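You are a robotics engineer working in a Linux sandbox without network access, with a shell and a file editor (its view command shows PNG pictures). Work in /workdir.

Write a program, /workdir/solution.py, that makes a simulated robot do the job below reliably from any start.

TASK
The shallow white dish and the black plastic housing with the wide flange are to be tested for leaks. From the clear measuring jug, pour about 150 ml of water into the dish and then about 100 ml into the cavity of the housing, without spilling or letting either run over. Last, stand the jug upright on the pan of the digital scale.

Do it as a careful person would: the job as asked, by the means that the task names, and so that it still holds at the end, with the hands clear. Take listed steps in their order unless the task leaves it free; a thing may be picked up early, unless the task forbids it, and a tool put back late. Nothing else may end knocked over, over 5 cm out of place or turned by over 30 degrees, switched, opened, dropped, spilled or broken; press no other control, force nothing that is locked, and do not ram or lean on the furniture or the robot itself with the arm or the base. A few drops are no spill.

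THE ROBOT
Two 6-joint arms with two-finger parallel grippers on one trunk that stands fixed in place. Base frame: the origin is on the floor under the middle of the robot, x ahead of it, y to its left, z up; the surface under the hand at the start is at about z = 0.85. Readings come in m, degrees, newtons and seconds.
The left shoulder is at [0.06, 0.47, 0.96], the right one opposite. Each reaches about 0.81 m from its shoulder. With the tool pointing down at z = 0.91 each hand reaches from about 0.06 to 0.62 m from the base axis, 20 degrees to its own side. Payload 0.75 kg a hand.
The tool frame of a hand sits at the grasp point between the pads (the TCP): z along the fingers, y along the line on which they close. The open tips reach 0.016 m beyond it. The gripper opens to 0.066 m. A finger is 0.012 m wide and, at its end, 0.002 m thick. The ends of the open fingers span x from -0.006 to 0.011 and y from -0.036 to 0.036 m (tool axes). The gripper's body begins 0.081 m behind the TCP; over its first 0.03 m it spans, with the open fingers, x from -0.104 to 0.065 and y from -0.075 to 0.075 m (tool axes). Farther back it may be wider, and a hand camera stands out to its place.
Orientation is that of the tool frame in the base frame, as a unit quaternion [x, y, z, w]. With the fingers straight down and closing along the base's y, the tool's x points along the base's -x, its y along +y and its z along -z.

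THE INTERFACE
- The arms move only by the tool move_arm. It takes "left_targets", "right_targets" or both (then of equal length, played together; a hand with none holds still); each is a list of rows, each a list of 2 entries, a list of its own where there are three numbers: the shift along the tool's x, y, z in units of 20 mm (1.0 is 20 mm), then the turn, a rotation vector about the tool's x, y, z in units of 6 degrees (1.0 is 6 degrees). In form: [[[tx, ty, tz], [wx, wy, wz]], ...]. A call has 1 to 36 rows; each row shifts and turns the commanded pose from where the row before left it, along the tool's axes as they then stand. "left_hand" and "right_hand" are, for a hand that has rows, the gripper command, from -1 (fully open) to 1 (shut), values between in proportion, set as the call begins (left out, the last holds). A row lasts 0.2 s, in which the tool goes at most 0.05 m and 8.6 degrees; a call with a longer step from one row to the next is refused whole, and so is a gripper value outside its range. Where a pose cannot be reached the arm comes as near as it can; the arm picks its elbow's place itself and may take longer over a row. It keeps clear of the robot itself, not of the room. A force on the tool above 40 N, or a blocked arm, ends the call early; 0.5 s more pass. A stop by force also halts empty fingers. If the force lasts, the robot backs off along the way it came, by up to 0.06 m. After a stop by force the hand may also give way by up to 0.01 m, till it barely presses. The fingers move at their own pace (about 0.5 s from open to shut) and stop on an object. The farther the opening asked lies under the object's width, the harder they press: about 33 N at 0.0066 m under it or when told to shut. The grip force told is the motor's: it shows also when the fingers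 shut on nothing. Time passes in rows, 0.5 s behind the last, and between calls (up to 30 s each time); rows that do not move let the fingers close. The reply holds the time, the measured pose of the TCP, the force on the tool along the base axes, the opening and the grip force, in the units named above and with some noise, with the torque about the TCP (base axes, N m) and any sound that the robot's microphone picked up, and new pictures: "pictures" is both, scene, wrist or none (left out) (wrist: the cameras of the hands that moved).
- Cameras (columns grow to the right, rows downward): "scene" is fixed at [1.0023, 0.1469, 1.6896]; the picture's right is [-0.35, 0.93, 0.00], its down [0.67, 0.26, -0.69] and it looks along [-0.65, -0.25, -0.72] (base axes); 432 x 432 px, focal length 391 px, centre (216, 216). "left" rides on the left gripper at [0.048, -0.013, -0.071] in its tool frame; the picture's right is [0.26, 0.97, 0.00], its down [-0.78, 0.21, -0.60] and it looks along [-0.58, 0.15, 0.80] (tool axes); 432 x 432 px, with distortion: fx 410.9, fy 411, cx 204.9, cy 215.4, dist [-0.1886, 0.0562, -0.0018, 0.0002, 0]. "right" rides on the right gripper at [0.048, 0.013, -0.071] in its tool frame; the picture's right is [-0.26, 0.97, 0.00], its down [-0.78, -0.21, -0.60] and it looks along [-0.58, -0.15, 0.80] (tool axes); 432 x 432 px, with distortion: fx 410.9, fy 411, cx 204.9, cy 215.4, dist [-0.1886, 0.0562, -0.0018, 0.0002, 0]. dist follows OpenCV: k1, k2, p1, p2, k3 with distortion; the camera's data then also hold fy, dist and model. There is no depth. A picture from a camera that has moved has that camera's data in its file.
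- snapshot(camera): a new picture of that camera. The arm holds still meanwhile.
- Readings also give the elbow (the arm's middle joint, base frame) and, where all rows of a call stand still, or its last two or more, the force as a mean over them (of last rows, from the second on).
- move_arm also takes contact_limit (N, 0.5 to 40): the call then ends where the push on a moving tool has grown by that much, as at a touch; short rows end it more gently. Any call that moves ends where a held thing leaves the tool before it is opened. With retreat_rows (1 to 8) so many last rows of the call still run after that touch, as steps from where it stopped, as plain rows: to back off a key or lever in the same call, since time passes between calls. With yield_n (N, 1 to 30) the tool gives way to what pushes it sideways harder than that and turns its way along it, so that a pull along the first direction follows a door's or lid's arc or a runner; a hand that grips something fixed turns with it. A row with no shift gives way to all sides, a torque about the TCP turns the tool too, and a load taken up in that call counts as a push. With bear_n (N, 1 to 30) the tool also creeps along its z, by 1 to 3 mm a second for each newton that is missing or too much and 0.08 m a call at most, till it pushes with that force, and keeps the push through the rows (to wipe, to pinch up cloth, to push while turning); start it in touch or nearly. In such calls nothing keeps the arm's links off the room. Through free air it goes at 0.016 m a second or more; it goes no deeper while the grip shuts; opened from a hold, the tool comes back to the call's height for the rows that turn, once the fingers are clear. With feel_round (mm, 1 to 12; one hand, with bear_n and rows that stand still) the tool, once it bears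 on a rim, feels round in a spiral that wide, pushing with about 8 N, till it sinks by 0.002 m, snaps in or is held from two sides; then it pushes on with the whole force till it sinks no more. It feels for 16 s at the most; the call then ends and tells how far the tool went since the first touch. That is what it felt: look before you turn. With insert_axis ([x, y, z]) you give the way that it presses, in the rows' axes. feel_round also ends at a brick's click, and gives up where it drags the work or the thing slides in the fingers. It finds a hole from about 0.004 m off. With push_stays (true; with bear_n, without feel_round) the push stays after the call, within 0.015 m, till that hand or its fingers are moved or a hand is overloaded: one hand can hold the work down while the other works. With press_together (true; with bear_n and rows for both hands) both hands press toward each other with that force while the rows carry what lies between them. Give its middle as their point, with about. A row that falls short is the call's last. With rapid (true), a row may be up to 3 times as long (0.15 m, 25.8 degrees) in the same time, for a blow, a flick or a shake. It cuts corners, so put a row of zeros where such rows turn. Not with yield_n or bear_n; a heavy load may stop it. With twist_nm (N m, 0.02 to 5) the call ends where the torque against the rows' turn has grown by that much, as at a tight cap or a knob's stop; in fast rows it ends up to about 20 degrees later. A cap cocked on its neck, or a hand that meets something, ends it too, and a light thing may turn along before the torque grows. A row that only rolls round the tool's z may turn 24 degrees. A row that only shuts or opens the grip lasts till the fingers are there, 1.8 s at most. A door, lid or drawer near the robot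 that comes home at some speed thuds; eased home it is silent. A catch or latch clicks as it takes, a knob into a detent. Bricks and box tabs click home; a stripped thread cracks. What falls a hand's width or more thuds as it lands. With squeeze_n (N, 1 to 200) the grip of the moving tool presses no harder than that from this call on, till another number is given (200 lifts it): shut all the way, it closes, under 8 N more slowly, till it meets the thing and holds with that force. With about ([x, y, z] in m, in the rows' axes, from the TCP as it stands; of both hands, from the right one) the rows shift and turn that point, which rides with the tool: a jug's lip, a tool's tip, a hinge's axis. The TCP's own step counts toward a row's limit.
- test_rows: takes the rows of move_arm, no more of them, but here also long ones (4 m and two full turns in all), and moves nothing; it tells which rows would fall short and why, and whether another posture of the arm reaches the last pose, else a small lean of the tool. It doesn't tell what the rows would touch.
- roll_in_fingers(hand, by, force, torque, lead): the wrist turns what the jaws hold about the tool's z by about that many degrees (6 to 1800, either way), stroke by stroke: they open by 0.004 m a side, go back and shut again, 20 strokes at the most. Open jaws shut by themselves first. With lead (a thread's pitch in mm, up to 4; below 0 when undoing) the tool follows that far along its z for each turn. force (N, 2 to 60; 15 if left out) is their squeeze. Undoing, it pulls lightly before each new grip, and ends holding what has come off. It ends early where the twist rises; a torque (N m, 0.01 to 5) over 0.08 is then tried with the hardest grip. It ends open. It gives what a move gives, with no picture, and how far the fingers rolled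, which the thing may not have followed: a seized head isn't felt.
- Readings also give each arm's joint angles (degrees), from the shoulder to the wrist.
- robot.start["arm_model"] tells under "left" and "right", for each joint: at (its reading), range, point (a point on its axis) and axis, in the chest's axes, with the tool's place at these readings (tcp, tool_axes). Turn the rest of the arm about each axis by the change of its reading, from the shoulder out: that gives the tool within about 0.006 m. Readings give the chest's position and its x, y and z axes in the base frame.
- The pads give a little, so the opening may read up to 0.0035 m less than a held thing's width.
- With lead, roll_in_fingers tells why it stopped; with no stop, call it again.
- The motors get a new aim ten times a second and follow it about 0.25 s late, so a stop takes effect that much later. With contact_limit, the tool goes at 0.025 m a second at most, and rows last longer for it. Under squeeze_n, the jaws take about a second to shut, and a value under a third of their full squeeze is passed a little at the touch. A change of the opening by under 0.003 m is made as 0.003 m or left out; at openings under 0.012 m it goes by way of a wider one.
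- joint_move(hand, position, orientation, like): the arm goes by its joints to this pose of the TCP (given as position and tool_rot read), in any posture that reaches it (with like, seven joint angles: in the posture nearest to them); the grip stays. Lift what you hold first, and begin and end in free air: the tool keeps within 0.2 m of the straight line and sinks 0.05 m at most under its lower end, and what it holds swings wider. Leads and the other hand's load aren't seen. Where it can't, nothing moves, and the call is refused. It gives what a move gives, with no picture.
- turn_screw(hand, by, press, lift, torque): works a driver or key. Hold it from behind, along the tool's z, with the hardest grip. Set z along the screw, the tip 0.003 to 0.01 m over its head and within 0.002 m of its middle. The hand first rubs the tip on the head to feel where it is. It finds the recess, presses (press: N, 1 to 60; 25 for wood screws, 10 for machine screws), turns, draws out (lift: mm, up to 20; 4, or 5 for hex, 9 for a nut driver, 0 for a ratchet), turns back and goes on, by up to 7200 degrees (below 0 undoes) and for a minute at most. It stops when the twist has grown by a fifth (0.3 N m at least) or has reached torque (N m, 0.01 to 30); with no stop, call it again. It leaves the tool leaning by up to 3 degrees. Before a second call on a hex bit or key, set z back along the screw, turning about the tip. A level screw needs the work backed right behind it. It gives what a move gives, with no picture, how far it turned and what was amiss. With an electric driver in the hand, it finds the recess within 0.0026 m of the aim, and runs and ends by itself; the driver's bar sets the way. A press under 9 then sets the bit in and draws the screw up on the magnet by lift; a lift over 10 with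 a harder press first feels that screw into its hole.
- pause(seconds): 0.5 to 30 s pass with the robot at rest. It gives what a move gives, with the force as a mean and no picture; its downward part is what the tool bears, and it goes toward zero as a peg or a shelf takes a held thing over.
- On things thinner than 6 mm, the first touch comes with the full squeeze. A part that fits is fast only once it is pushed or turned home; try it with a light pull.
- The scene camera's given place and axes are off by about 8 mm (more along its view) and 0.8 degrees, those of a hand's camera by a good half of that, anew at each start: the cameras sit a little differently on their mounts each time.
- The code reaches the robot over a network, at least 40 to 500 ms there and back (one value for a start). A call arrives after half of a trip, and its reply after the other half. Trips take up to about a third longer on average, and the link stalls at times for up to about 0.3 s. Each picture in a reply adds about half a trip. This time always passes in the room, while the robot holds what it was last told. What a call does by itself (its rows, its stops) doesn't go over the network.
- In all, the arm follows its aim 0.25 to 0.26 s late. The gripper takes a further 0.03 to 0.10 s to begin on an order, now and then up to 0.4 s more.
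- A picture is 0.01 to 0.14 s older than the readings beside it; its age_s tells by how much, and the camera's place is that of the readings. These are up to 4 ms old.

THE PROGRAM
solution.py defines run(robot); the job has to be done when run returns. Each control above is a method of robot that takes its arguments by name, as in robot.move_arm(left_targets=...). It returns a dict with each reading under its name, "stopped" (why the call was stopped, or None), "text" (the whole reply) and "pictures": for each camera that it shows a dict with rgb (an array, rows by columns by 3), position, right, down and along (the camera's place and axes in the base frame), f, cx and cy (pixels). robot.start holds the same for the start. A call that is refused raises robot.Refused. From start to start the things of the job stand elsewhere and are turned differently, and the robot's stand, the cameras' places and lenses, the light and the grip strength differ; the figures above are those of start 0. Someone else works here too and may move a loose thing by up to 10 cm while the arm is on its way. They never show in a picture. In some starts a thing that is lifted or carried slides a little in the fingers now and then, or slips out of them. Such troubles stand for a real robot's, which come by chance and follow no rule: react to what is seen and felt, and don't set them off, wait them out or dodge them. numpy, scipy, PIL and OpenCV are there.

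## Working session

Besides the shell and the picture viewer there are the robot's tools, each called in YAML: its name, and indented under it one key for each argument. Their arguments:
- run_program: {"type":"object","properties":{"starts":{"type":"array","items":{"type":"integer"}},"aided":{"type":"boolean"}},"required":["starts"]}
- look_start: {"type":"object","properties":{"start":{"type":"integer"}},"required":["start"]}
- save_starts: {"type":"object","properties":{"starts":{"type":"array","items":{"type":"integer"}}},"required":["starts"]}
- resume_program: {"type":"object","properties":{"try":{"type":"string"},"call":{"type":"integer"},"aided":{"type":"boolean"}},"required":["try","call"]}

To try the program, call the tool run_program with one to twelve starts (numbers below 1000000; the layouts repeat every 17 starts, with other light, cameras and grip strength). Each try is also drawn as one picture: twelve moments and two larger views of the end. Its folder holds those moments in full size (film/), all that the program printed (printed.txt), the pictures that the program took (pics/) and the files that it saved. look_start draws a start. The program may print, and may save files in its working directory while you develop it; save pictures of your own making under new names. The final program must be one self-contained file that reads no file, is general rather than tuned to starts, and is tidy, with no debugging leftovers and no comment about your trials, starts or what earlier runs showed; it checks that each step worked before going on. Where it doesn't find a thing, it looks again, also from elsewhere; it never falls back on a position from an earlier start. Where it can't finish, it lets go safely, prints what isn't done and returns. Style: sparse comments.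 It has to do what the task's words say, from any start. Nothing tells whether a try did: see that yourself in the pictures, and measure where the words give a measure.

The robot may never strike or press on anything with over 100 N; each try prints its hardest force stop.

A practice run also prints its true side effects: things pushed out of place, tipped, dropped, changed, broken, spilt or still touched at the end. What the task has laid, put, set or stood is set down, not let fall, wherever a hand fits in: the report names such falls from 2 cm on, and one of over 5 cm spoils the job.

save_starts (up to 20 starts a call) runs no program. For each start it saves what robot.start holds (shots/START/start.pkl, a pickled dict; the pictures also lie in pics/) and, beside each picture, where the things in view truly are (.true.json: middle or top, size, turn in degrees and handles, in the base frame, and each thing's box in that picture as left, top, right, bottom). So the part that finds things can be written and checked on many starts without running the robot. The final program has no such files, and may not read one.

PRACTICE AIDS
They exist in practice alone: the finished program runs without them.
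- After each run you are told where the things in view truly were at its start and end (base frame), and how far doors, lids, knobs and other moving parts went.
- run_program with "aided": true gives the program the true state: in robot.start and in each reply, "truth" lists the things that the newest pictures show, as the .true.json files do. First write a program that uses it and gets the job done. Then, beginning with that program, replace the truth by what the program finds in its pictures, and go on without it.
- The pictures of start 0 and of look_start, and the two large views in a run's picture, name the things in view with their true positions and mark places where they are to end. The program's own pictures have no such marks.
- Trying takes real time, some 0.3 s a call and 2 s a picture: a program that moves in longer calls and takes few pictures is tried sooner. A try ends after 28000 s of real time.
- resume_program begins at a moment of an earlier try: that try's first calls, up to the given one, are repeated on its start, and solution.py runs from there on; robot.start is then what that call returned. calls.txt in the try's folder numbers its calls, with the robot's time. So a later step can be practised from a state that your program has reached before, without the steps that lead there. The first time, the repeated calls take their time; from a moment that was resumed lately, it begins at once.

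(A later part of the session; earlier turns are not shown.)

```bash
cd /workdir && wc -l src/*.py && cat src/e_job.py
```

```text
  112 src/a_geometry.py
  217 src/b2_things.py
  217 src/b_vision.py
  110 src/c_arms.py
  212 src/d_planning.py
  705 src/e_job.py
 1573 total


# ---------------------------------------------------------------- the job

BENCH = frame(origin=[0.485, -0.06, TABLE])
STAND = np.array([0.115, 0, PLATE])
UP = np.array([0, 0, 1.0])
OTHER = {"left": "right", "right": "left"}
# Ways to hold the jug: the hand, degrees round the rim from the handle, and the fingers' lean.
HOLDS = [(side, way * around, lean) for side in OTHER for way in (-1, 1)
         for around, lean in ((35, 0), (35, 12), (35, 24), (57, 35))]
COMFORTABLE = 0.45
CLOSE_ENOUGH = 8
JUG_MASS = 0.16
# The jug may truly be tipped this many degrees farther than the arm reads.
TILT_DOUBT = 5.0
HOVER = 5.0
# The first water shows this many degrees before the tilt at which the level would stay.
FIRST_DROPS = 0.6
LIP_ERRORS = grid(*[around(0.06, 0.002)] * 3)


@dataclass
class Post:
    """A place from which the free hand reads the level, and what its camera's pose is off by there."""
    tool: np.ndarray
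    correction: np.ndarray = None


def rest_pose(side):
    return frame(DOWN, [0.27, 0.9 * SHOULDER[side][1], 1.15])


def step_back(course):
    return 0.015 * UP - 0.045 * toward(course)


def grip_of(hold):
    return rim_grip(*hold[1:])


class Job:
    def __init__(self, robot):
        self.robot = robot
        self.arms = {side: Arm(robot, side) for side in OTHER}
        self.lenses = {side: View(robot.start["pictures"][side], side) for side in OTHER}
        self.places = {}
        self.drift = np.zeros(3)
        self.hold = self.grip = self.first_grip = self.volume = self.aiming = self.skew = self.home = None
        self.gauged = False
        self.posts, self.misfits = {}, []
        self.first_picture = View(robot.start["pictures"]["scene"], "scene")

    @property
    def holder(self):
        return self.arms[self.hold[0]]

    @property
    def observer(self):
        return self.arms[OTHER[self.hold[0]]]

    @property
    def way(self):
        return self.hold[0], self.grip

    @property
    def free_sides(self):
        return [side for side in OTHER if not self.hold or side != self.hold[0]]

    # ------------------------------------------------------------ moving

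    def balls(self, side):
        arm = self.arms[side]
        return np.c_[arm_hull(side, np.nan_to_num(joints(side, arm.aim))), LINK_RADII]

    def room(self, side, bare=False):
        """What that arm must avoid; bare leaves out the jug and the other arm."""
        drums = [(*pose[:2, 3], kind.radius, pose[2, 3] + kind.top)
                 for kind, pose in self.places.items() if not (bare and kind is JUG)]
        if len(self.places) + bool(self.hold) < 4 and not bare:
            drums.append((*BENCH[:2, 3], 0.65, TABLE + JUG.top))
        balls = [] if bare else list(self.balls(OTHER[side]))
        if self.hold and self.hold[0] != side and not bare:
            balls += [(*apply(self.holder.aim @ inv(self.grip), z * UP), 0.075) for z in (0.04, 0.11)]
        return Room(side, drums, balls)

    def travel(self, arm, goal):
        if np.all(np.less(distance(arm.aim, goal), (0.001, 0.3))):
            return
        room, start = self.room(arm.side), joints(arm.side, arm.aim)
        corners = route(start, [joints(arm.side, goal)], np.array([15, 20, 20, 20, 20, 20.0]),
                        lambda q: room.safety(q, wider=DISPLACED))
        if corners is None:
            raise Setback(f"no free way for the {arm.side} arm")
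        arm.follow(paced(lambda share: links(arm.side, bezier(corners, share))[2], 0.045, 8),
                   **{arm.side + "_hand": -1})

    def rest(self, arm):
        self.travel(arm, rest_pose(arm.side))

    def carry(self, goal):
        arm, grip = self.holder, self.grip
        start, end = state_of(arm.aim @ inv(grip)), state_of(goal)
        end[3] = start[3] + wrap(end[3] - start[3])
        other_way = end - [0, 0, 0, 360 * np.sign(end[3] - start[3]), 0, 0]
        steepest = max(start[5], end[5], 25)

        def safety(states):
            jugs = jug_at(states)
            return np.minimum(room.safety_along(jugs @ grip, jugs, DISPLACED),
                              (steepest + 2 - np.abs(states[..., 5])) / 2)

        for make_way in (False, True):
            if make_way:
                self.rest(self.observer)
            room = self.room(arm.side)
            corners = route(start, [end, other_way], np.array([0.08, 0.08, 0.05, 30, 1e-3, 10]), safety)
            if corners is not None and (make_way or safety(bezier(corners, np.linspace(0, 1, 25))).min() > 0.1):
                break
        if corners is None:
            raise Setback("no free way for the jug")
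        arm.follow(paced(lambda share: jug_at(bezier(corners, share)) @ grip, 0.028, 7))
        self.check_grip()

    def check_grip(self):
        if not 0.0012 < self.holder.width < 0.009:
            raise Setback("the jug is not between the fingers")

    # ------------------------------------------------------------ looking

    def view(self, camera):
        return View(self.robot.snapshot(camera=camera)["pictures"][camera], camera)

    def vantages(self, side, points, elevations, aways, wish=None, apart=0.3, count=3):
        """Tool poses, best first and unlike each other, from which that hand's camera sees the points."""
        middle = (points.min(0) + points.max(0)) / 2
        cells = grid(range(0, 360, 15), elevations, aways, range(0, 360, 20))
        ways = (rot_z(cells[:, 0]) @ rot_y(-cells[:, 1]))[..., 0]
        tools = aimed(side, middle + cells[:, 2:3] * ways, middle, cells[:, 3])
        q = joints(side, tools)
        safety = self.room(side).safety(q)
        if not np.any(safety > 0.3):
            return []
        cells, ways, tools, q, safety = (a[safety > 0.3] for a in (cells, ways, tools, q, safety))
        scores = (4 * in_sight(self.lenses[side], tools, points, self.balls(OTHER[side])) + 0.5 * safety
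                  - np.abs(cells[:, 1] - elevations[0]) / 60 - 3 * np.abs(cells[:, 2] - aways[0])
                  - np.abs(q - joints(side, self.arms[side].aim)).max(1) / 500)
        if wish:
            scores += wish(ways)
        return list(tools[peaks(scores, ways, count, apart)])

    def look(self, side, tool):
        self.travel(self.arms[side], tool)
        return self.view(side)

    def seen_from_above(self, kind, guess, half):
        """Fits of a thing in the scene picture that are worth a closer look, as poses with their quality."""
        fits = search(self.view("scene"), kind, shifted(guess, self.drift), (*half, 0))
        return [(shifted(levelled(fit), -self.drift), fit.quality) for fit in fits if fit.quality > 0.6 * kind.sure]

    def settled(self, view, kind, guess, half):
        """The place of a thing that a hand's camera shows near a guess, standing on what is under it; or None."""
        for fit in search(view, kind, guess, half, lean=5 * (kind.name == JUG.name)):
            found = fit.quality > kind.sure
            if kind is JUG and fit.quality > 0.5:
                whole = fit_water(fit, 0)
                found = fit.quality + whole.support[1:].mean() > 1.05
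                fit = whole if whole.support.min() > 0.4 else fit
            place = levelled(fit)
            height = place[2, 3] - (self.surface_under(place) if kind.name == JUG.name else TABLE)
            if found and abs(height) < (0.019 if kind is JUG else 0.035):
                return shifted(place, (np.clip(height, -0.005, 0.005) * (kind is JUG) - height) * UP)
        return None

    def seen_by_hand(self, kind, spot):
        """A thing near a spot as the nearest free hand's camera sees it, or None."""
        side = min(self.free_sides, key=lambda side: norm(spot - SHOULDER[side]))
        if not self.hold:
            self.make_way(OTHER[side], spot)
        points = spot + np.vstack([circle(0.06, 0, 8), circle(kind.radius, kind.top, 12)])
        for tool in self.vantages(side, points, (55, 45, 65), (0.35, 0.41))[:2]:
            place = self.settled(self.look(side, tool), kind, frame(origin=spot), (0.15, 0.15, 0.03))
            if place is not None:
                return place
        return None

    def survey(self):
        for kind in (JUG, SCALE, DISH, HOUSING):
            fit = search(self.first_picture, kind, BENCH, (0.215, 0.56, 0))[0]
            if fit.quality > kind.sure:
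                self.places[kind] = levelled(fit)
        for kind in (JUG, SCALE, DISH, HOUSING):
            if kind not in self.places:
                self.find(kind)
        self.home = self.places[JUG][:3, 3]

    def find(self, kind):
        """Look where the thing was, then where the scene picture hints, then all over the bench."""
        last = [self.places[kind][:3, 3]] if kind in self.places else []

        def spots():
            yield from last
            yield from (pose[:3, 3] for pose, _ in self.seen_from_above(kind, BENCH, (0.215, 0.56)))
            yield from (np.array([x, y, TABLE]) for x in (0.38, 0.56) for y in (-0.42, -0.21, 0, 0.21, 0.4))

        if kind is not JUG:
            for pose, quality in self.seen_from_above(kind, BENCH, (0.215, 0.56))[:1]:
                if quality > kind.sure:
                    self.places[kind] = pose
                    return
        for spot in spots():
            place = self.seen_by_hand(kind, spot)
            if place is not None:
                self.places[kind] = place
                return
        raise Failure(f"the {kind.name} was not found")

    def make_way(self, side, spot):
        if min(norm(ball[:2] - spot[:2]) for ball in self.balls(side)) < 0.35:
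            self.rest(self.arms[side])

    # ------------------------------------------------------------ taking and leaving the jug

    def ease_standing(self, side, grip, jugs):
        """How well that hand and grip take or leave a jug that stands at these poses."""
        room, lifted = self.room(side, bare=True), shifted(jugs, 0.065 * UP)
        return np.minimum(room.safety(joints(side, jugs @ grip)), room.safety(joints(side, lifted @ grip), lifted))

    def best_standing(self, spot, *ways):
        """The turn of the jug on a spot that suits all these hands and grips, and how well it does."""
        yaws = np.arange(0, 360, 10.0)
        jugs = frame(rot_z(yaws), spot)
        ease = np.min([self.ease_standing(*way, jugs) for way in ways], 0)
        turning = np.abs(wrap(yaws - state_of(self.jug())[3])) if self.hold else 0
        index = np.argmax(ease - turning / 1000)
        return ease[index], jugs[index]

    def jug(self):
        return self.holder.pose @ inv(self.grip)

    def has_slid(self):
        if self.first_grip is None:
            return False
        now, first = self.grip[2], self.first_grip[2]
        return now[3] - first[3] > 0.009 or angle_between(now[:3], first[:3]) > 9

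    def take_up(self, merit):
        """Get the jug firmly into the hand and grip that suit best what comes next."""
        def suits(enough):
            return self.hold and not self.has_slid() and merit(*self.way) > enough

        if suits(max(COMFORTABLE - 0.08 * len(self.misfits), 0.1)):
            return
        merits = {hold: merit(hold[0], grip_of(hold)) for hold in HOLDS}
        worth = {hold: min(merits[hold], 0.75) - 0.005 * hold[2] - 0.08 * self.misfits.count(hold) for hold in HOLDS}
        best = max(worth, key=worth.get)
        if merits[best] < 0.05:
            raise Failure("the place is out of reach")
        enough = max(min(merits[best] - 0.25, COMFORTABLE) - 0.08 * len(self.misfits), 0.04)
        if self.hold and self.gauged and not self.has_slid() and not suits(enough) and merits[self.hold] > enough:
            self.misfits.append(self.hold)
        tried = []
        for _ in range(8):
            if suits(enough):
                return
            if self.hold:
                self.set_down(self.best_standing(STAND, self.way, (best[0], grip_of(best)))[1])
            ease = {hold: self.ease_standing(hold[0], grip_of(hold), self.places[JUG]) for hold in HOLDS}
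            usable = [hold for hold in HOLDS if ease[hold] > 0.25]
            if not usable:
                raise Failure("the jug is out of reach")
            tried.append(max(usable, key=lambda hold: max(worth[hold], -0.3) + 0.3 * ease[hold] - 0.002 * hold[2]
                             - 0.3 * max(tried.count(hold) - 1, 0)))
            self.pick(tried[-1])
        raise Setback("no suitable grip on the jug")

    def sight_jug(self, hold):
        """Look at the standing jug from close by, with the hand turned much as it will grip."""
        (side, round_rim, lean), known = hold, self.places[JUG]
        cells = grid(around(0.14, 0.02), around(0.14, 0.02), (0.09, 0.11, 0.14), (0, 1, 2))
        grips = np.array([rim_grip(round_rim, share * lean) for share in (1, 0.6, 0.2)])
        shifts = cells[:, :3]
        tools = shifted(known @ grips[cells[:, 3].astype(int)], shifts)
        scores = (in_sight(self.lenses[side], tools, apply(known, RIM_LINE[::3])) - norm(shifts, axis=1)
                  + 3 * np.minimum(self.room(side).safety(joints(side, tools)) - 0.4, 0) - 0.003 * lean * cells[:, 3])
        for tool in tools[peaks(scores, shifts, 2, 0.06)]:
            place = self.settled(self.look(side, tool), JUG, known, (0.07, 0.07, 0.025))
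            if place is not None:
                self.places[JUG] = place
                return True
        return False

    def pick(self, hold):
        """Take the jug by its rim. Comes back empty-handed if the jug stands elsewhere than thought."""
        arm, grip = self.arms[hold[0]], grip_of(hold)
        self.make_way(OTHER[arm.side], self.places[JUG][:3, 3])
        for glance in range(2):
            thought = self.places[JUG]
            if not self.sight_jug(hold):
                return self.find(JUG)
            standing = self.places[JUG]
            shift, angle = distance(standing, thought)
            if shift > 0.05 or angle > 25:
                return
            before = self.scene_drift(standing)
            above = shifted(standing @ grip, 0.075 * UP)
            self.travel(arm, above)
            arm.settle(above, 0.004, 2.0, 1)
            after = self.scene_drift(standing)
            if before is None or after is None:
                unmoved = (glance and shift < 0.01) or self.rim_is_below(arm, standing)
            else:
                unmoved = norm(after - before) < 0.007
            if unmoved:
                break
        else:
            return
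        for drift in (before, after):
            if drift is not None:
                self.places = {kind: shifted(pose, self.drift - drift) for kind, pose in self.places.items()}
                self.drift = drift
        arm.line(arm.aim @ inv(arm.pose) @ standing @ grip, 0.015)
        arm.settle(standing @ grip, 0.004, 2.0, 1)
        arm.grip(0.0)
< truncated lines 333-433 >
..., 10.0), vessel.leeways).T
        inward, ways = unit((SHOULDER[side] - place) * [1, 1, 0]), toward(courses)
        mouths = place + leeways[:, None] * (inward - np.minimum(ways @ inward, 0)[:, None] * ways)
        jugs = np.array([vessel.poses(mouth, course, tilts) for mouth, course in zip(mouths, courses)])
        if vessel.kind is HOUSING:
            backed = shifted(jugs[:, 0], step_back(courses) + vessel.headroom * UP)
            jugs = np.concatenate([backed[:, None], jugs], 1)
        q = joints(side, jugs @ grip)
        safety = self.room(side, bare=True).safety_along(jugs @ grip, shifted(jugs, 0.02 * UP))
        ease = (16 - strain(side, q, apply(jugs, 0.05 * UP), JUG_MASS + volume / 1000)) / 5
        merit = np.minimum(np.minimum(safety, ease).min(1), 0.8) - np.maximum(np.nan_to_num(np.ptp(q, axis=1).max(1)) - 40, 0) / 200
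        if vessel.kind is HOUSING:
            watchers = place + 0.29 * toward(heading(SHOULDER[OTHER[side]] - place) + np.array([-25, 0, 25])) + 0.33 * UP
            hulls = arm_hull(side, np.nan_to_num(q))
            for eyes in (watchers, [self.first_picture.pose[:3, 3]]):
                merit -= 0.5 * (1 - np.max([lip_shows(eye, jugs, hulls).mean(1) for eye in eyes], 0))
        change = np.abs(wrap(courses - former.course)) if former else 0
        index = np.argmax(merit + 0.2 * safety.mean(1) - 10 * leeways - np.minimum(change, 40) / 200)
        return Plan(mouths[index], courses[index], merit[index] - 4 * leeways[index])

    def check_places(self, target):
        """Look whether the target, or the housing that could be in the way, has been moved."""
        view = self.view("scene")
        for kind in dict.fromkeys((target, HOUSING)):
            known = self.places[kind][:3, 3]
            fit = max((search(view, kind, frame(origin=known + self.drift), (half, half, 0))[0] for half in (0, 0.13)),
                      key=lambda fit: fit.quality)
            place, allowed = shifted(levelled(fit), -self.drift), 0.012 if kind is target else 0.03
            if fit.quality < (0.45 if norm(place[:3, 3] - known) < allowed else kind.sure):
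                if kind is not target:
                    continue
                place, allowed = self.seen_by_hand(kind, known), 0.03
                if place is None:
                    raise Setback(f"the {kind.name} was lost from sight")
            if norm(place[:3, 3] - known) > allowed:
                self.places[kind] = place
                raise Setback(f"the {kind.name} has been moved")

    def housing_skew(self, views):
        """What takes the places that the arm knows to those that a camera sees, going by the housing; or None."""
        known, fixed = self.places[HOUSING], views[0].camera == "scene"
        guess, half = (shifted(known, self.drift), (0.01, 0.01, 0)) if fixed else (known, (0.06, 0.06, 0.04))
        fit = max((search(view, HOUSING, guess, half, 2, lean=5 * (not fixed))[0] for view in views),
                  key=lambda fit: fit.quality)
        known, seen = known @ FLANGE, fit.pose @ FLANGE
        lean = np.zeros(3) if fixed else np.cross(known[:3, 2], seen[:3, 2])
        if fit.quality < (0.5 if fixed else 0.7) or norm(lean) > 0.17:
            return None
        return frame(turn(lean), seen[:3, 3]) @ frame(origin=-known[:3, 3])

    def sight_lip(self, course, expected):
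        """For each camera that can tell, its line of sight and how well each of LIP_ERRORS suits its pictures."""
        arm, pictures, jugs, sightings = self.holder, [], [], []
        for way in (1, -1):
            arm.line(shifted(arm.aim, way * step_back(course)), 0.012)
            pictures.append([self.view(camera) for camera in ("scene", self.observer.side)])
            jugs.append(shifted(self.jug(), expected))
        lip, hand = apply(jugs[1], LIP), arm_hull(arm.side, np.nan_to_num(joints(arm.side, arm.pose))) + expected
        for views in zip(*pictures):
            skew = self.skew = self.housing_skew(views)
            if skew is not None:
                chart = lip_chart(views, skew @ jugs, np.c_[apply(skew, hand), LINK_RADII + 0.008])
                places = views[1].locate(apply(skew, lip + LIP_ERRORS))
                sightings.append((unit(apply(skew, lip) - views[1].pose[:3, 3]),
                                  map_coordinates(chart, places.T[::-1], order=1)))
        return sightings

    def lip_error(self, course, expected):
        """How far the lip truly lies off its read place, where two lines of sight meet."""
        jug, hull = shifted(self.jug(), expected), self.balls(self.holder.side)[:, :3] + expected
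        points = np.vstack([apply(jug, NEAR_LIP), apply(self.places[HOUSING] @ FLANGE, circle(0.07, 0, 12))])
        scene = unit(self.first_picture.pose[:3, 3] - points.mean(0))

        def wish(ways):
            return 2 * lip_shows(points.mean(0) + 0.36 * ways, jug, hull) - 3 * np.maximum(ways @ scene - 0.4, 0)

        sightings = []
        for tool in self.vantages(self.observer.side, points, (42, 50, 34, 58), (0.36, 0.33, 0.42), wish, 0.45):
            self.travel(self.observer, tool)
            sightings += self.sight_lip(course, expected)
            meetings = []
            for (ray, scores), (other_ray, other_scores) in combinations(sightings, 2):
                index = np.argmax(scores + other_scores)
                both = scores[index], other_scores[index]
                if ray @ other_ray < 0.85 and min(both) > 0.45 and scores.max() + other_scores.max() < sum(both) + 0.15:
                    meetings.append((sum(both), index))
            if meetings:
                return expected + LIP_ERRORS[max(meetings)[1]]
        raise Setback("the lip could not be made out over the housing")

    def aim_lip(self, course, above):
        """Bring the lip to where it would be with the tool above the housing, till a fresh look confirms it."""
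        arm = self.holder
        for _ in range(4):
            arm.settle(shifted(above, -self.aiming), 0.003, 1.5, 1)
            expected, self.aiming = self.aiming, self.lip_error(course, self.aiming)
            if norm(self.aiming - expected) < 0.01:
                return
        raise Setback("the lip could not be brought over the housing")

    def lookout(self, vessel, plan):
        """A watch on the vessel, or None if no camera has a clear view of where the water will come."""
        place, black = self.places[vessel.kind], vessel.kind is HOUSING
        if black:
            if self.skew is None:
                return None
            view, skew, inside = self.view(self.observer.side), self.skew, apply(place @ FLANGE, ring(0.04, -0.005))
            path = plan.mouth + grid([-0.01, 0, 0.01], [-0.01, 0, 0.01], [0.05, 0.06, 0.07])
        else:
            view, skew, inside = self.view("scene"), frame(origin=self.drift), apply(place, ring(0.085, 0))
            path = plan.mouth + grid(around(0.03, 0.015), around(0.03, 0.015), [0]) + 0.015 * toward(plan.course)
        lookout, path = Lookout(view, apply(skew, inside), black), apply(skew, path)
        hand = apply(skew, self.balls(self.holder.side)[:, :3])
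        shown = lookout.plain[view.pixels(view.locate(path))[:2]] & unhidden(view.pose[:3, 3], path, hand, LINK_RADII)
        return lookout if shown.mean() > 0.35 else None

    def pour(self, vessel, plan, goal, lag, watch):
        """Tip the jug over the vessel till goal is left in it, and back. It trails its read tilt by lag at least."""
        arm, onset = self.holder, tilt_for(self.volume)
        hover = onset + lag - HOVER

        def tools(tilts):
            return shifted(vessel.poses(plan.mouth, plan.course, tilts), -self.aiming) @ self.grip

        above = shifted(tools(hover), vessel.headroom * UP)
        self.carry(above @ inv(self.grip))
        self.check_places(vessel.kind)
        if vessel.kind is HOUSING:
            self.aim_lip(plan.course, shifted(above, self.aiming))
        arm.line(arm.aim @ inv(arm.pose) @ tools(hover), 0.012, 3.0)
        arm.settle(tools(hover), 0.002, 1.0, 2)
        self.check_grip()
        lead, asked, self.gauged = arm.aim @ inv(arm.pose), onset + lag - 1.5, False
        try:
            arm.follow(lead @ tools(np.linspace(hover, asked, 5)))
            lookout = watch and self.lookout(vessel, plan)
            last = onset + max(lag, TILT_DOUBT) + 5 if vessel.kind is HOUSING else tilt_for(goal) + lag - 0.5
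            while lookout and asked < last:
                before, asked = tilt_of(self.jug()), asked + 0.5
                arm.follow([lead @ tools(asked)])
                if lookout.sees_water(self.view(lookout.camera)):
                    lag = max(lag, (before + tilt_of(self.jug())) / 2 + FIRST_DROPS - onset)
                    break
            for caution in (0.4, 0, 0, 0):
                short = tilt_for(goal) + lag - tilt_of(self.jug()) - caution
                if short > 0.2:
                    asked += short
                    arm.follow(lead @ tools(np.linspace(asked - short, asked, int(short / vessel.pace) + 2)[1:]))
            arm.follow([arm.aim] * 12)
            return arm.pose
        finally:
            reached = min(tilt_of(inv(lead) @ arm.aim @ inv(self.grip)), asked)
            back = tools(np.r_[np.arange(reached, hover, -2.0), [min(hover, reached)] * 2])
            arm.follow(arm.aim @ inv(back[0]) @ back)

    def fill(self, vessel):
        """Pour in steps that do not overshoot, learning from each level how far the jug trails its read tilt."""
        first = hold = None
        shaken, pours, self.misfits = False, 0, []
        for _ in range(22):
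            try:
                if shaken:
                    self.recover()
                    self.find(vessel.kind)
                    hold, shaken = None, False
                if self.hold and not self.gauged:
                    self.measure()
                if first and self.gauged and first - self.volume > vessel.amount - CLOSE_ENOUGH - min(pours, 5):
                    print(f"{vessel.kind.name}: {first - self.volume:.0f} ml")
                    return
                self.take_up(lambda *way: self.pour_plan(vessel, *way, first or self.volume or 330).merit)
                if not self.gauged:
                    continue
                first = first or self.volume
                if first < vessel.amount:
                    raise Failure("there is too little water")
                if hold != self.hold:
                    hold, lag, plan, self.aiming = self.hold, -TILT_DOUBT, None, np.zeros(3)
                former, plan, before = plan, self.pour_plan(vessel, *self.way, first, plan), self.grip
                if former:
                    lag = max(lag - abs(wrap(plan.course - former.course)) / 15, -TILT_DOUBT)
                watch = vessel.kind is HOUSING or first - self.volume < CLOSE_ENOUGH
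                top = self.pour(vessel, plan, first - vessel.amount, lag, watch)
                pours += 1
                self.measure()
                reached = min(tilt_of(top @ inv(self.grip)), tilt_of(top @ inv(before)))
                lag = max(lag, reached - tilt_for(self.volume))
            except Setback as setback:
                print(f"again: {setback}")
                shaken = True
        raise Failure("too many attempts")

    def recover(self):
        """Bring the jug back upright over the stand, or open a hand that has lost it."""
        if self.hold and not 0.0012 < self.holder.width < 0.009:
            self.release()
        if self.hold:
            arm, self.gauged = self.holder, False
            away = 0.01 * UP + 0.008 * unit((SHOULDER[arm.side] - arm.aim[:3, 3]) * [1, 1, 0])
            arm.follow(shifted(arm.aim, np.outer([1, 2, 3, 3.7, 4], away)))
            self.make_way(self.observer.side, STAND)
            self.carry(shifted(self.best_standing(STAND, self.way)[1], 0.045 * UP))

    def stand_on_scale(self):
        def standing(*way):
            return self.best_standing(apply(self.places[SCALE], PAN), way)

        self.misfits = []
        for attempt in range(6):
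            try:
                if attempt:
                    self.recover()
                    self.find(SCALE)
                if self.hold and not self.gauged:
                    self.measure()
                self.take_up(lambda *way: standing(*way)[0])
                arm, goal = self.holder, standing(*self.way)[1]
                self.make_way(self.observer.side, goal[:3, 3])
                self.carry(shifted(goal, 0.05 * UP))
                self.check_places(SCALE)
                self.lower(goal)
                self.release()
                self.rest(arm)
                self.check_places(SCALE)
                if self.on_pan():
                    return
                raise Setback("the jug does not stand on the pan")
            except Setback as setback:
                print(f"again: {setback}")
        raise Failure("too many attempts")

    def on_pan(self):
        left = self.places[JUG]
        fit = search(self.view("scene"), WEIGHED, shifted(left, self.drift), (0.03, 0.03, 0), 2, range(-16, 17, 8))[0]
        if fit.quality > WEIGHED.sure:
            place = shifted(levelled(fit, left[2, 3]), -self.drift)
        else:
            place = self.seen_by_hand(WEIGHED, left[:3, 3])
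        if place is None:
            self.find(JUG)
        else:
            self.places[JUG] = frame(left[:3, :3], place[:3, 3])
        return np.abs(apply(inv(self.places[SCALE]), self.places[JUG][:3, 3]) - PAN)[:2].max() < 0.04

    def give_up(self):
        def set_aside():
            if self.hold:
                spots = (self.home, apply(self.places[SCALE], PAN), STAND)
                standings = [self.best_standing(spot, self.way) for spot in spots]
                self.set_down(max(standings, key=lambda standing: min(standing[0], 0.2))[1])

        def let_go():
            if self.hold and self.jug()[2, 3] < self.surface_under(self.jug()) + 0.03 and tilt_of(self.jug()) < 15:
                self.release()

        def withdraw():
            for arm in self.arms.values():
                if not self.hold:
                    self.rest(arm)

        for step in (self.recover, set_aside, let_go, withdraw):
            try:
                step()
            except (Failure, self.robot.Refused) as failure:
                print(f"while letting go: {failure}")


def run(robot):
    job = Job(robot)
    steps = [("finding the things", job.survey),
             ("pouring into the dish", lambda: job.fill(VESSELS[0])),
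             ("pouring into the housing", lambda: job.fill(VESSELS[1])),
             ("standing the jug on the scale", job.stand_on_scale)]
    for index, (_, step) in enumerate(steps):
        try:
            step()
        except (Failure, robot.Refused) as failure:
            job.give_up()
            print(f"Not done ({failure}): " + ", ".join(name for name, _ in steps[index:]))
            return
    print("Done.")
```

```bash
cd /workdir && cat src/d_planning.py && cat dev/sub.py dev/build.sh
```

```text
# ---------------------------------------------------------------- planning

JUG_HULL = np.vstack([circle(0.051, 0, 8), circle(0.055, 0.05, 8), circle(0.058, 0.1, 8),
                      circle(0.06, 0.144, 8), [LIP, [0, 0, 0], [0.1, 0, 0.03], [0.1, 0, 0.13]]])
# Balls (x, y, z, radius) that cover a hand, in tool axes.
HAND_HULL = np.array([[x, y * side, z, r] for side in (1, -1) for x, y, z, r in (
    (0, 0.026, 0.008, 0.008), (0, 0.035, -0.04, 0.016), (0.04, 0.03, -0.1, 0.026),
    (0, 0.055, -0.1, 0.022), (-0.078, 0.02, -0.1, 0.028))] + [[0, 0, -0.15, 0.045]])
LINK_RADII = np.r_[HAND_HULL[:, 3], 0.045, 0.04, 0.04, 0.04, 0.05, 0.05]
PLATE = 0.833
DISPLACED = 0.1
# Boxes (low corner, high corner): the robot's base plate, the bench and the rig at its back.
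FURNITURE = np.array([[[-1, -1, 0], [0.21, 1, PLATE]], [[0.22, -1, 0], [2, 1, TABLE]],
                      [[-0.14, -0.04, 0], [-0.06, 0.04, 2]], [[0.6, -0.08, 0], [2, 1, 0.9]],
                      [[0.6, 0.06, 0], [2, 1, 0.98]], [[0.66, -0.04, 0], [2, 1, 0.98]],
                      [[0.745, -1, 0], [2, 1, 0.95]], [[0.585, -0.7, 0], [0.75, -0.45, 2]],
                      [[0.64, -0.7, 1.14], [0.8, -0.25, 2]]])


def arm_hull(side, q):
    elbow, wrist, tool = links(side, q)
    rest = [wrist + share * (elbow - wrist) for share in (0, 0.25, 0.5, 0.75, 1)]
    rest.append((elbow + SHOULDER[side]) / 2)
    return np.concatenate([apply(tool, HAND_HULL[:, :3]), np.stack(rest, -2)], -2)


class Room:
    """What an arm must keep clear of: furniture, drums (x, y, radius, top) and balls."""

    def __init__(self, side, drums, balls):
        self.side, self.drums, self.balls = side, drums, balls

    def gap(self, points, radii, wider):
        x, y, z = np.moveaxis(points.astype(np.float32), -1, 0)
        gaps = []
        for cx, cy, radius, top in self.drums:
            aside = np.hypot(x - cx, y - cy) - radius
            gaps.append(np.maximum(np.minimum(aside, np.maximum(aside - wider, radii + 0.015)), z - top))
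        for low, high in FURNITURE:
            beyond = [np.maximum(a - v, v - b) for v, a, b in zip((x, y, z), low, high)]
            gaps.append(np.maximum(np.maximum(beyond[0], beyond[1]), beyond[2]))
        gaps += [np.sqrt((x - cx) ** 2 + (y - cy) ** 2 + (z - cz) ** 2) - radius - 0.02
                 for cx, cy, cz, radius in self.balls]
        return (np.min(gaps, 0) - radii).min(-1)

    def safety(self, q, jug=None, wider=0.0):
        """1 with room to spare, under 0 where a posture is barred. Drums may have moved by wider."""
        gap = self.gap(arm_hull(self.side, np.nan_to_num(q)), LINK_RADII, wider)
        if jug is not None:
            gap = np.minimum(gap, self.gap(apply(jug, JUG_HULL), 0.0, wider))
        return np.minimum(np.minimum(leeway(q, jug is not None) / 15, gap / 0.03), 1)

    def safety_along(self, tools, jug=None, wider=0.0):
        """The same for runs of tool poses, which must not make a joint jump."""
        q = joints(self.side, tools)
        jumps = np.nan_to_num(np.abs(np.diff(q, axis=-2, prepend=q[..., :1, :]))).max(-1)
        return np.minimum(self.safety(q, jug, wider), (60 - jumps) / 15)


def bezier(corners, share):
    s = share[:, None]
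    return np.hstack([(1 - s) ** 3, 3 * s * (1 - s) ** 2, 3 * s * s * (1 - s), s ** 3]) @ corners


def route(start, goals, spread, safety):
    """Corners of a smooth, safe and short curve from start to one of the goals, or None."""
    random, share = np.random.default_rng(0), np.linspace(0, 1, 31)
    best, lowest = None, np.inf
    for goal in goals:
        straight = centre = np.linspace(start, goal, 4)
        for width in (0, 1.0, 0.7, 0.4):
            corners = np.repeat(centre[None], 80 if width else 1, 0)
            corners[1:, 1:3] += random.normal(size=corners[1:, 1:3].shape) * spread * width
            safe = safety(bezier(corners, share))
            lack = np.minimum(safe[0, [0, -1]] - 0.25, 0)
            floor = 0.15 + np.minimum(lack[0] * (1 - share / 0.4), lack[1] * (1 - (1 - share) / 0.4)).clip(None, 0)
            detour = norm((corners - straight) / spread, axis=(1, 2))
            cost = np.mean((1 - safe) ** 2, 1) + 0.02 * detour + 5 * np.maximum(floor - safe, 0).max(1)
            index = np.argmin(cost)
            centre = corners[index]
            total = cost[index] + 0.03 * norm((goal - start) / spread)
            if np.all(safe[index] > floor) and total < lowest:
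                best, lowest = centre, total
            if np.mean((1 - safe[index]) ** 2) < 0.03 and np.all(safe[index] > floor):
                break
    return best


def paced(poses_at, speed, turning):
    """Poses along a curve, a row apart, that start and end gently."""
    share = np.linspace(0, 1, 101)
    poses = poses_at(share)
    steps = inv(poses[:-1]) @ poses[1:]
    rows = np.maximum(norm(steps[:, :3, 3], axis=1) / speed,
                      np.degrees(norm(turn_of(steps[:, :3, :3]), axis=1)) / turning)
    rows = np.r_[0, np.cumsum(rows + 1e-6)]
    count = int(rows[-1]) + 4
    ramp = np.minimum(np.minimum(np.arange(1, count + 1), np.arange(count, 0, -1)), 4)
    return poses_at(np.interp(np.cumsum(ramp) / ramp.sum() * rows[-1], rows, share))


def jug_at(state):
    """Jug poses from x and y of the rim's middle, the foot's lowest z, yaw, roll and tilt."""
    x, y, low, yaw, roll, tilt = np.moveaxis(state, -1, 0)
    rotation = rot_z(yaw) @ rot_x(roll) @ rot_y(-tilt)
    top = rotation @ RIM
    dip = 0.051 * norm(rotation[..., 2, :2], axis=-1)
    return frame(rotation, np.stack([x - top[..., 0], y - top[..., 1], low + dip], -1))


def state_of(jug):
    yaw, roll, pitch = Rotation.from_matrix(jug[:3, :3]).as_euler("ZXY", degrees=True)
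    return np.r_[apply(jug, RIM)[:2], jug[2, 3] - 0.051 * norm(jug[2, :2]), yaw, roll, -pitch]


def rim_grip(around, lean):
    """The tool in the jug's axes as it pinches the wall beside the handle, leaning toward the spout."""
    side = np.sign(around)
    rotation = rot_z(around) @ rot_y(4.3) @ rot_x(-side * lean) @ rot_z(-90 * side) @ DOWN
    middle = rot_z(around) @ [0.0568, 0, 0.123]
    return frame(rotation, middle + (0.022 / np.cos(np.radians(lean)) - 0.016) * rotation[:, 2])


def aimed(side, eye, target, roll):
    """Tool poses that put the hand's camera at eye, looking at target."""
    along = unit(target - eye)
    down = unit([0, 0, 1] - along * along[..., 2:])
    axes = np.stack([np.cross(down, along), down, along], -1)
    return frame(axes @ rot_z(roll), eye) @ inv(CAMERA[side])


def unhidden(eyes, points, centres, radii):
    """Whether each point shows to an eye past the balls."""
    rays, balls = points - eyes[..., None, :], centres - eyes[..., None, :]
    dots, lengths = rays @ np.swapaxes(balls, -1, -2), np.sum(rays ** 2, -1)[..., None]
    share = np.clip(dots / lengths, 0, 1)
    return np.all(np.sum(balls ** 2, -1)[..., None, :] + share * (share * lengths - 2 * dots) > radii ** 2, -1)


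def in_sight(lens, tools, points, balls=np.zeros((0, 4))):
    """For each tool pose, the share of the points that its camera sees past the fingers and the balls."""
    cameras = tools @ CAMERA[lens.camera]
    row, col, _ = lens.pixels(lens.project(apply(inv(cameras), points)))
    shown = np.clip(cv2.distanceTransform(lens.free, cv2.DIST_L2, 3)[row, col] / 35, 0, 1)
    return np.mean(shown * unhidden(cameras[:, :3, 3], points, balls[:, :3], balls[:, 3]), 1)


def lip_shows(eyes, jugs, hulls):
    """From 0 to 1, how well the lip shows past the arm that holds the jug and past the jug's own wall."""
    ahead = np.sum(unit(eyes - apply(jugs, LIP)) * jugs[..., :3, 2], -1)
    return unhidden(eyes, apply(jugs, NEAR_LIP), hulls, LINK_RADII + 0.015).mean(-1) * np.clip(0.5 + 2.5 * ahead, 0, 1)


def levelled(fit, surface=TABLE):
    """The fitted pose, turned about the hand till the thing stands upright."""
    if fit.view.camera == "scene":
        eye, middle = fit.view.pose[:3, 3], fit.pose[:3, 3]
        return frame(rot_z(heading(fit.pose[:3, 0])), eye + (middle - eye) * (eye[2] - surface) / (eye - middle)[2])
    hand = (fit.view.pose @ inv(CAMERA[fit.view.camera]))[:3, 3]
    return frame(turn(np.cross(fit.pose[:3, 2], [0, 0, 1])), hand) @ shifted(fit.pose, -hand)


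def plumb(fit):
    """The fitted jug, turned till its water lies level."""
    normal = fit.pose[:3, :3] @ unit([-fit.shape[1], -fit.shape[2], 1])
    return frame(turn(np.cross(normal, [0, 0, 1])) @ fit.pose[:3, :3], fit.pose[:3, 3])


# ---------------------------------------------------------------- pouring

# Millilitres that stay in the jug at a tilt, in degrees.
TILTS = np.array([45, 50, 55.5, 58.5, 61.5, 64.5, 67.5, 70.5, 73.5, 76.5, 79.5, 82.5])
KEPT = np.array([632, 523, 397, 330, 267, 208, 156, 110, 70, 38, 14, 2])


def tilt_for(volume):
    return np.interp(-volume, -KEPT, TILTS)


@dataclass
class Vessel:
    """A thing to pour into: the lip stays lead short of its mouth, the jug's wall clear above its top."""
    kind: Kind
    amount: float
    lead: float
    overhang: float
    clear: float
    leeways: tuple
    headroom: float
    pace: float

    def poses(self, mouth, course, tilts):
        tilts = np.asarray(tilts, float)
        sin, cos = np.sin(np.radians(tilts)), np.cos(np.radians(tilts))
        dip = np.maximum(LIP[2] * cos - 0.02 * sin, 0.01) * np.minimum(self.overhang / (LIP[2] * sin), 1)
        lip = mouth - self.lead * toward(course) + np.multiply.outer(self.kind.top + self.clear + dip, [0, 0, 1])
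        rotation = rot_z(course + 180) @ rot_y(-tilts)
        return frame(rotation, lip - rotation @ LIP)


@dataclass
class Plan:
    """The spot to pour at and the course, the way that the spout points."""
    mouth: np.ndarray
    course: float
    merit: float


VESSELS = (Vessel(DISH, 150, 0.0, 0.2, 0.028, (0, 0.02, 0.035, 0.048), 0.0, 0.4),
           Vessel(HOUSING, 100, 0.012, 0.075, 0.012, (0,), 0.03, 0.25))
def sub(f,a,b):
    s=open(f).read(); assert s.count(a)==1,(f,a,s.count(a)); open(f,'w').write(s.replace(a,b))
def between(f,a,b,new):
    s=open(f).read(); assert s.count(a)==1,(f,a,s.count(a)); i=s.index(a); k=s.index(b,i); open(f,'w').write(s[:i]+new+s[k:])
T='src/b2_things.py'; P='src/d_planning.py'; J='src/e_job.py'; V='src/b_vision.py'; A='src/c_arms.py'; G='src/a_geometry.py'
#!/bin/bash
cd /workdir; cat src/a_geometry.py src/b_vision.py src/b2_things.py src/c_arms.py src/d_planning.py src/e_job.py "$@" > solution.py
```

```bash
cd /workdir && sed -n 330,436p src/e_job.py
```

```text
    def rim_is_below(self, arm, standing):
        fit = search(self.view(arm.side), JUG, standing, (0.01, 0.01, 0.01), 1, range(1))[0]
        return fit.support[0] > 0.55 and norm(apply(fit.pose, RIM) - apply(standing, RIM)) < 0.02

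    def scene_drift(self, standing):
        """How far the scene camera sees the standing jug off the place that the arm knows, or None."""
        surface = self.surface_under(standing)
        guess = shifted(standing, (surface - standing[2, 3]) * UP)
        fit = search(self.view("scene"), JUG, guess, (0.04, 0.04, 0), 2, range(-16, 17, 8))[0]
        if fit.quality < 0.55:
            return None
        eye, rim = fit.view.pose[:3, 3], apply(fit.pose, RIM)
        return eye + (rim - eye) * (eye[2] - surface - RIM[2]) / (eye - rim)[2] - apply(guess, RIM)

    def lower(self, standing):
        """Let the held jug down in short steps till the hand no longer follows."""
        arm, stalls = self.holder, 0
        arm.settle(shifted(standing, 0.032 * UP) @ self.grip, 0.004, 1.5, 1)
        arm.line(shifted(arm.aim, -0.009 * UP), 0.006)
        for _ in range(9):
            before = arm.pose[2, 3]
            arm.line(shifted(arm.aim, -0.007 * UP), 0.004)
            stalls = stalls + 1 if before - arm.pose[2, 3] < 0.0035 else 0
            if stalls > (self.jug()[2, 3] > standing[2, 3] + 0.014):
                return
        raise Setback("the jug did not come to rest")

    def surface_under(self, jug):
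        if SCALE in self.places and np.all(np.abs(apply(inv(self.places[SCALE]), jug[:3, 3])[:2]) < [0.085, 0.11]):
            return TABLE + SCALE.top
        return PLATE if jug[0, 3] < 0.21 else TABLE

    def release(self):
        arm, left = self.holder, self.jug()
        arm.grip(0.066)
        self.hold = None
        self.places[JUG] = frame(rot_z(heading(left[:3, 0])), [*left[:2, 3], self.surface_under(left)])
        arm.line(shifted(arm.pose, 0.09 * UP))

    def set_down(self, standing):
        self.make_way(self.observer.side, standing[:3, 3])
        self.carry(shifted(standing, 0.045 * UP))
        self.lower(standing)
        self.release()

    # ------------------------------------------------------------ measuring and pouring

    def measure(self):
        """Hold the jug upright before the other hand's camera. Read the level and how the jug sits in the fingers."""
        arm, side = self.holder, self.observer.side
        inward = heading(STAND - SHOULDER[arm.side])
        shown = frame(rot_z(inward + 180 - self.hold[1]), STAND + 0.045 * UP)
        if self.posts.get(self.hold):
            self.travel(self.observer, self.posts[self.hold][0].tool)
        self.carry(shown)
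        arm.settle(shown @ self.grip, 0.004, 1.5, 1)
        if not self.posts.get(self.hold):
            points = apply(shown, np.vstack([circle(0.05, 0, 8), circle(0.07, RIM[2], 12)]))
            tools = self.vantages(side, points, (40, 35, 45), (0.29, 0.33), lambda ways: 3 * ways @ toward(inward))
            self.posts[self.hold] = [Post(tool) for tool in tools]
        readings = []
        for post in self.posts[self.hold]:
            guess = self.jug() if post.correction is None else inv(post.correction) @ self.jug()
            rim = search(self.look(side, post.tool), JUG, guess, (0.04, 0.04, 0.035), 4, range(-16, 17, 8), 10)[0]
            fit = fit_water(rim, 16)
            if fit.support.mean() > 0.66 and fit.support.min() > 0.4:
                readings.append((post, fit))
        if not readings:
            del self.posts[self.hold]
            raise Setback("the water level could not be read")
        self.volume, self.gauged = np.median([volume_at(fit.shape[0]) for _, fit in readings]), True
        self.follow_slide(readings)

    def follow_slide(self, readings):
        """The first readings take the jug's lean from the water; later ones tell how it has moved since."""
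        tool = self.holder.pose
        seen = [post.correction @ fit.pose for post, fit in readings if post.correction is not None]
        if seen:
            jug = mean_pose(seen)
        else:
            jug = mean_pose([plumb(fit) for _, fit in readings])
            pinched = rot_z(heading(self.jug()[:3, 0]) - heading(jug[:3, 0])) @ self.grip[:3, 3]
            jug = shifted(jug, tool[:3, 3] - apply(jug, pinched))
        for post, fit in readings:
            if post.correction is None:
                post.correction = jug @ inv(fit.pose)
        self.grip = inv(jug) @ tool
        if self.first_grip is None:
            self.first_grip = self.grip

    def pour_plan(self, vessel, side, grip, volume, former=None):
        """The best way to pour from that volume with that grip. A wide vessel is poured into on its near side."""
        place = self.places[vessel.kind][:3, 3]
        tilts = np.linspace(tilt_for(volume) - TILT_DOUBT - HOVER, tilt_for(volume - vessel.amount) + TILT_DOUBT, 7)
        courses, leeways = grid(np.arange(0, 360, 10.0), vessel.leeways).T
        inward, ways = unit((SHOULDER[side] - place) * [1, 1, 0]), toward(courses)
        mouths = place + leeways[:, None] * (inward - np.minimum(ways @ inward, 0)[:, None] * ways)
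        jugs = np.array([vessel.poses(mouth, course, tilts) for mouth, course in zip(mouths, courses)])
        if vessel.kind is HOUSING:
            backed = shifted(jugs[:, 0], step_back(courses) + vessel.headroom * UP)
            jugs = np.concatenate([backed[:, None], jugs], 1)
        q = joints(side, jugs @ grip)
        safety = self.room(side, bare=True).safety_along(jugs @ grip, shifted(jugs, 0.02 * UP))
        ease = (16 - strain(side, q, apply(jugs, 0.05 * UP), JUG_MASS + volume / 1000)) / 5
        merit = np.minimum(np.minimum(safety, ease).min(1), 0.8) - np.maximum(np.nan_to_num(np.ptp(q, axis=1).max(1)) - 40, 0) / 200
        if vessel.kind is HOUSING:
```

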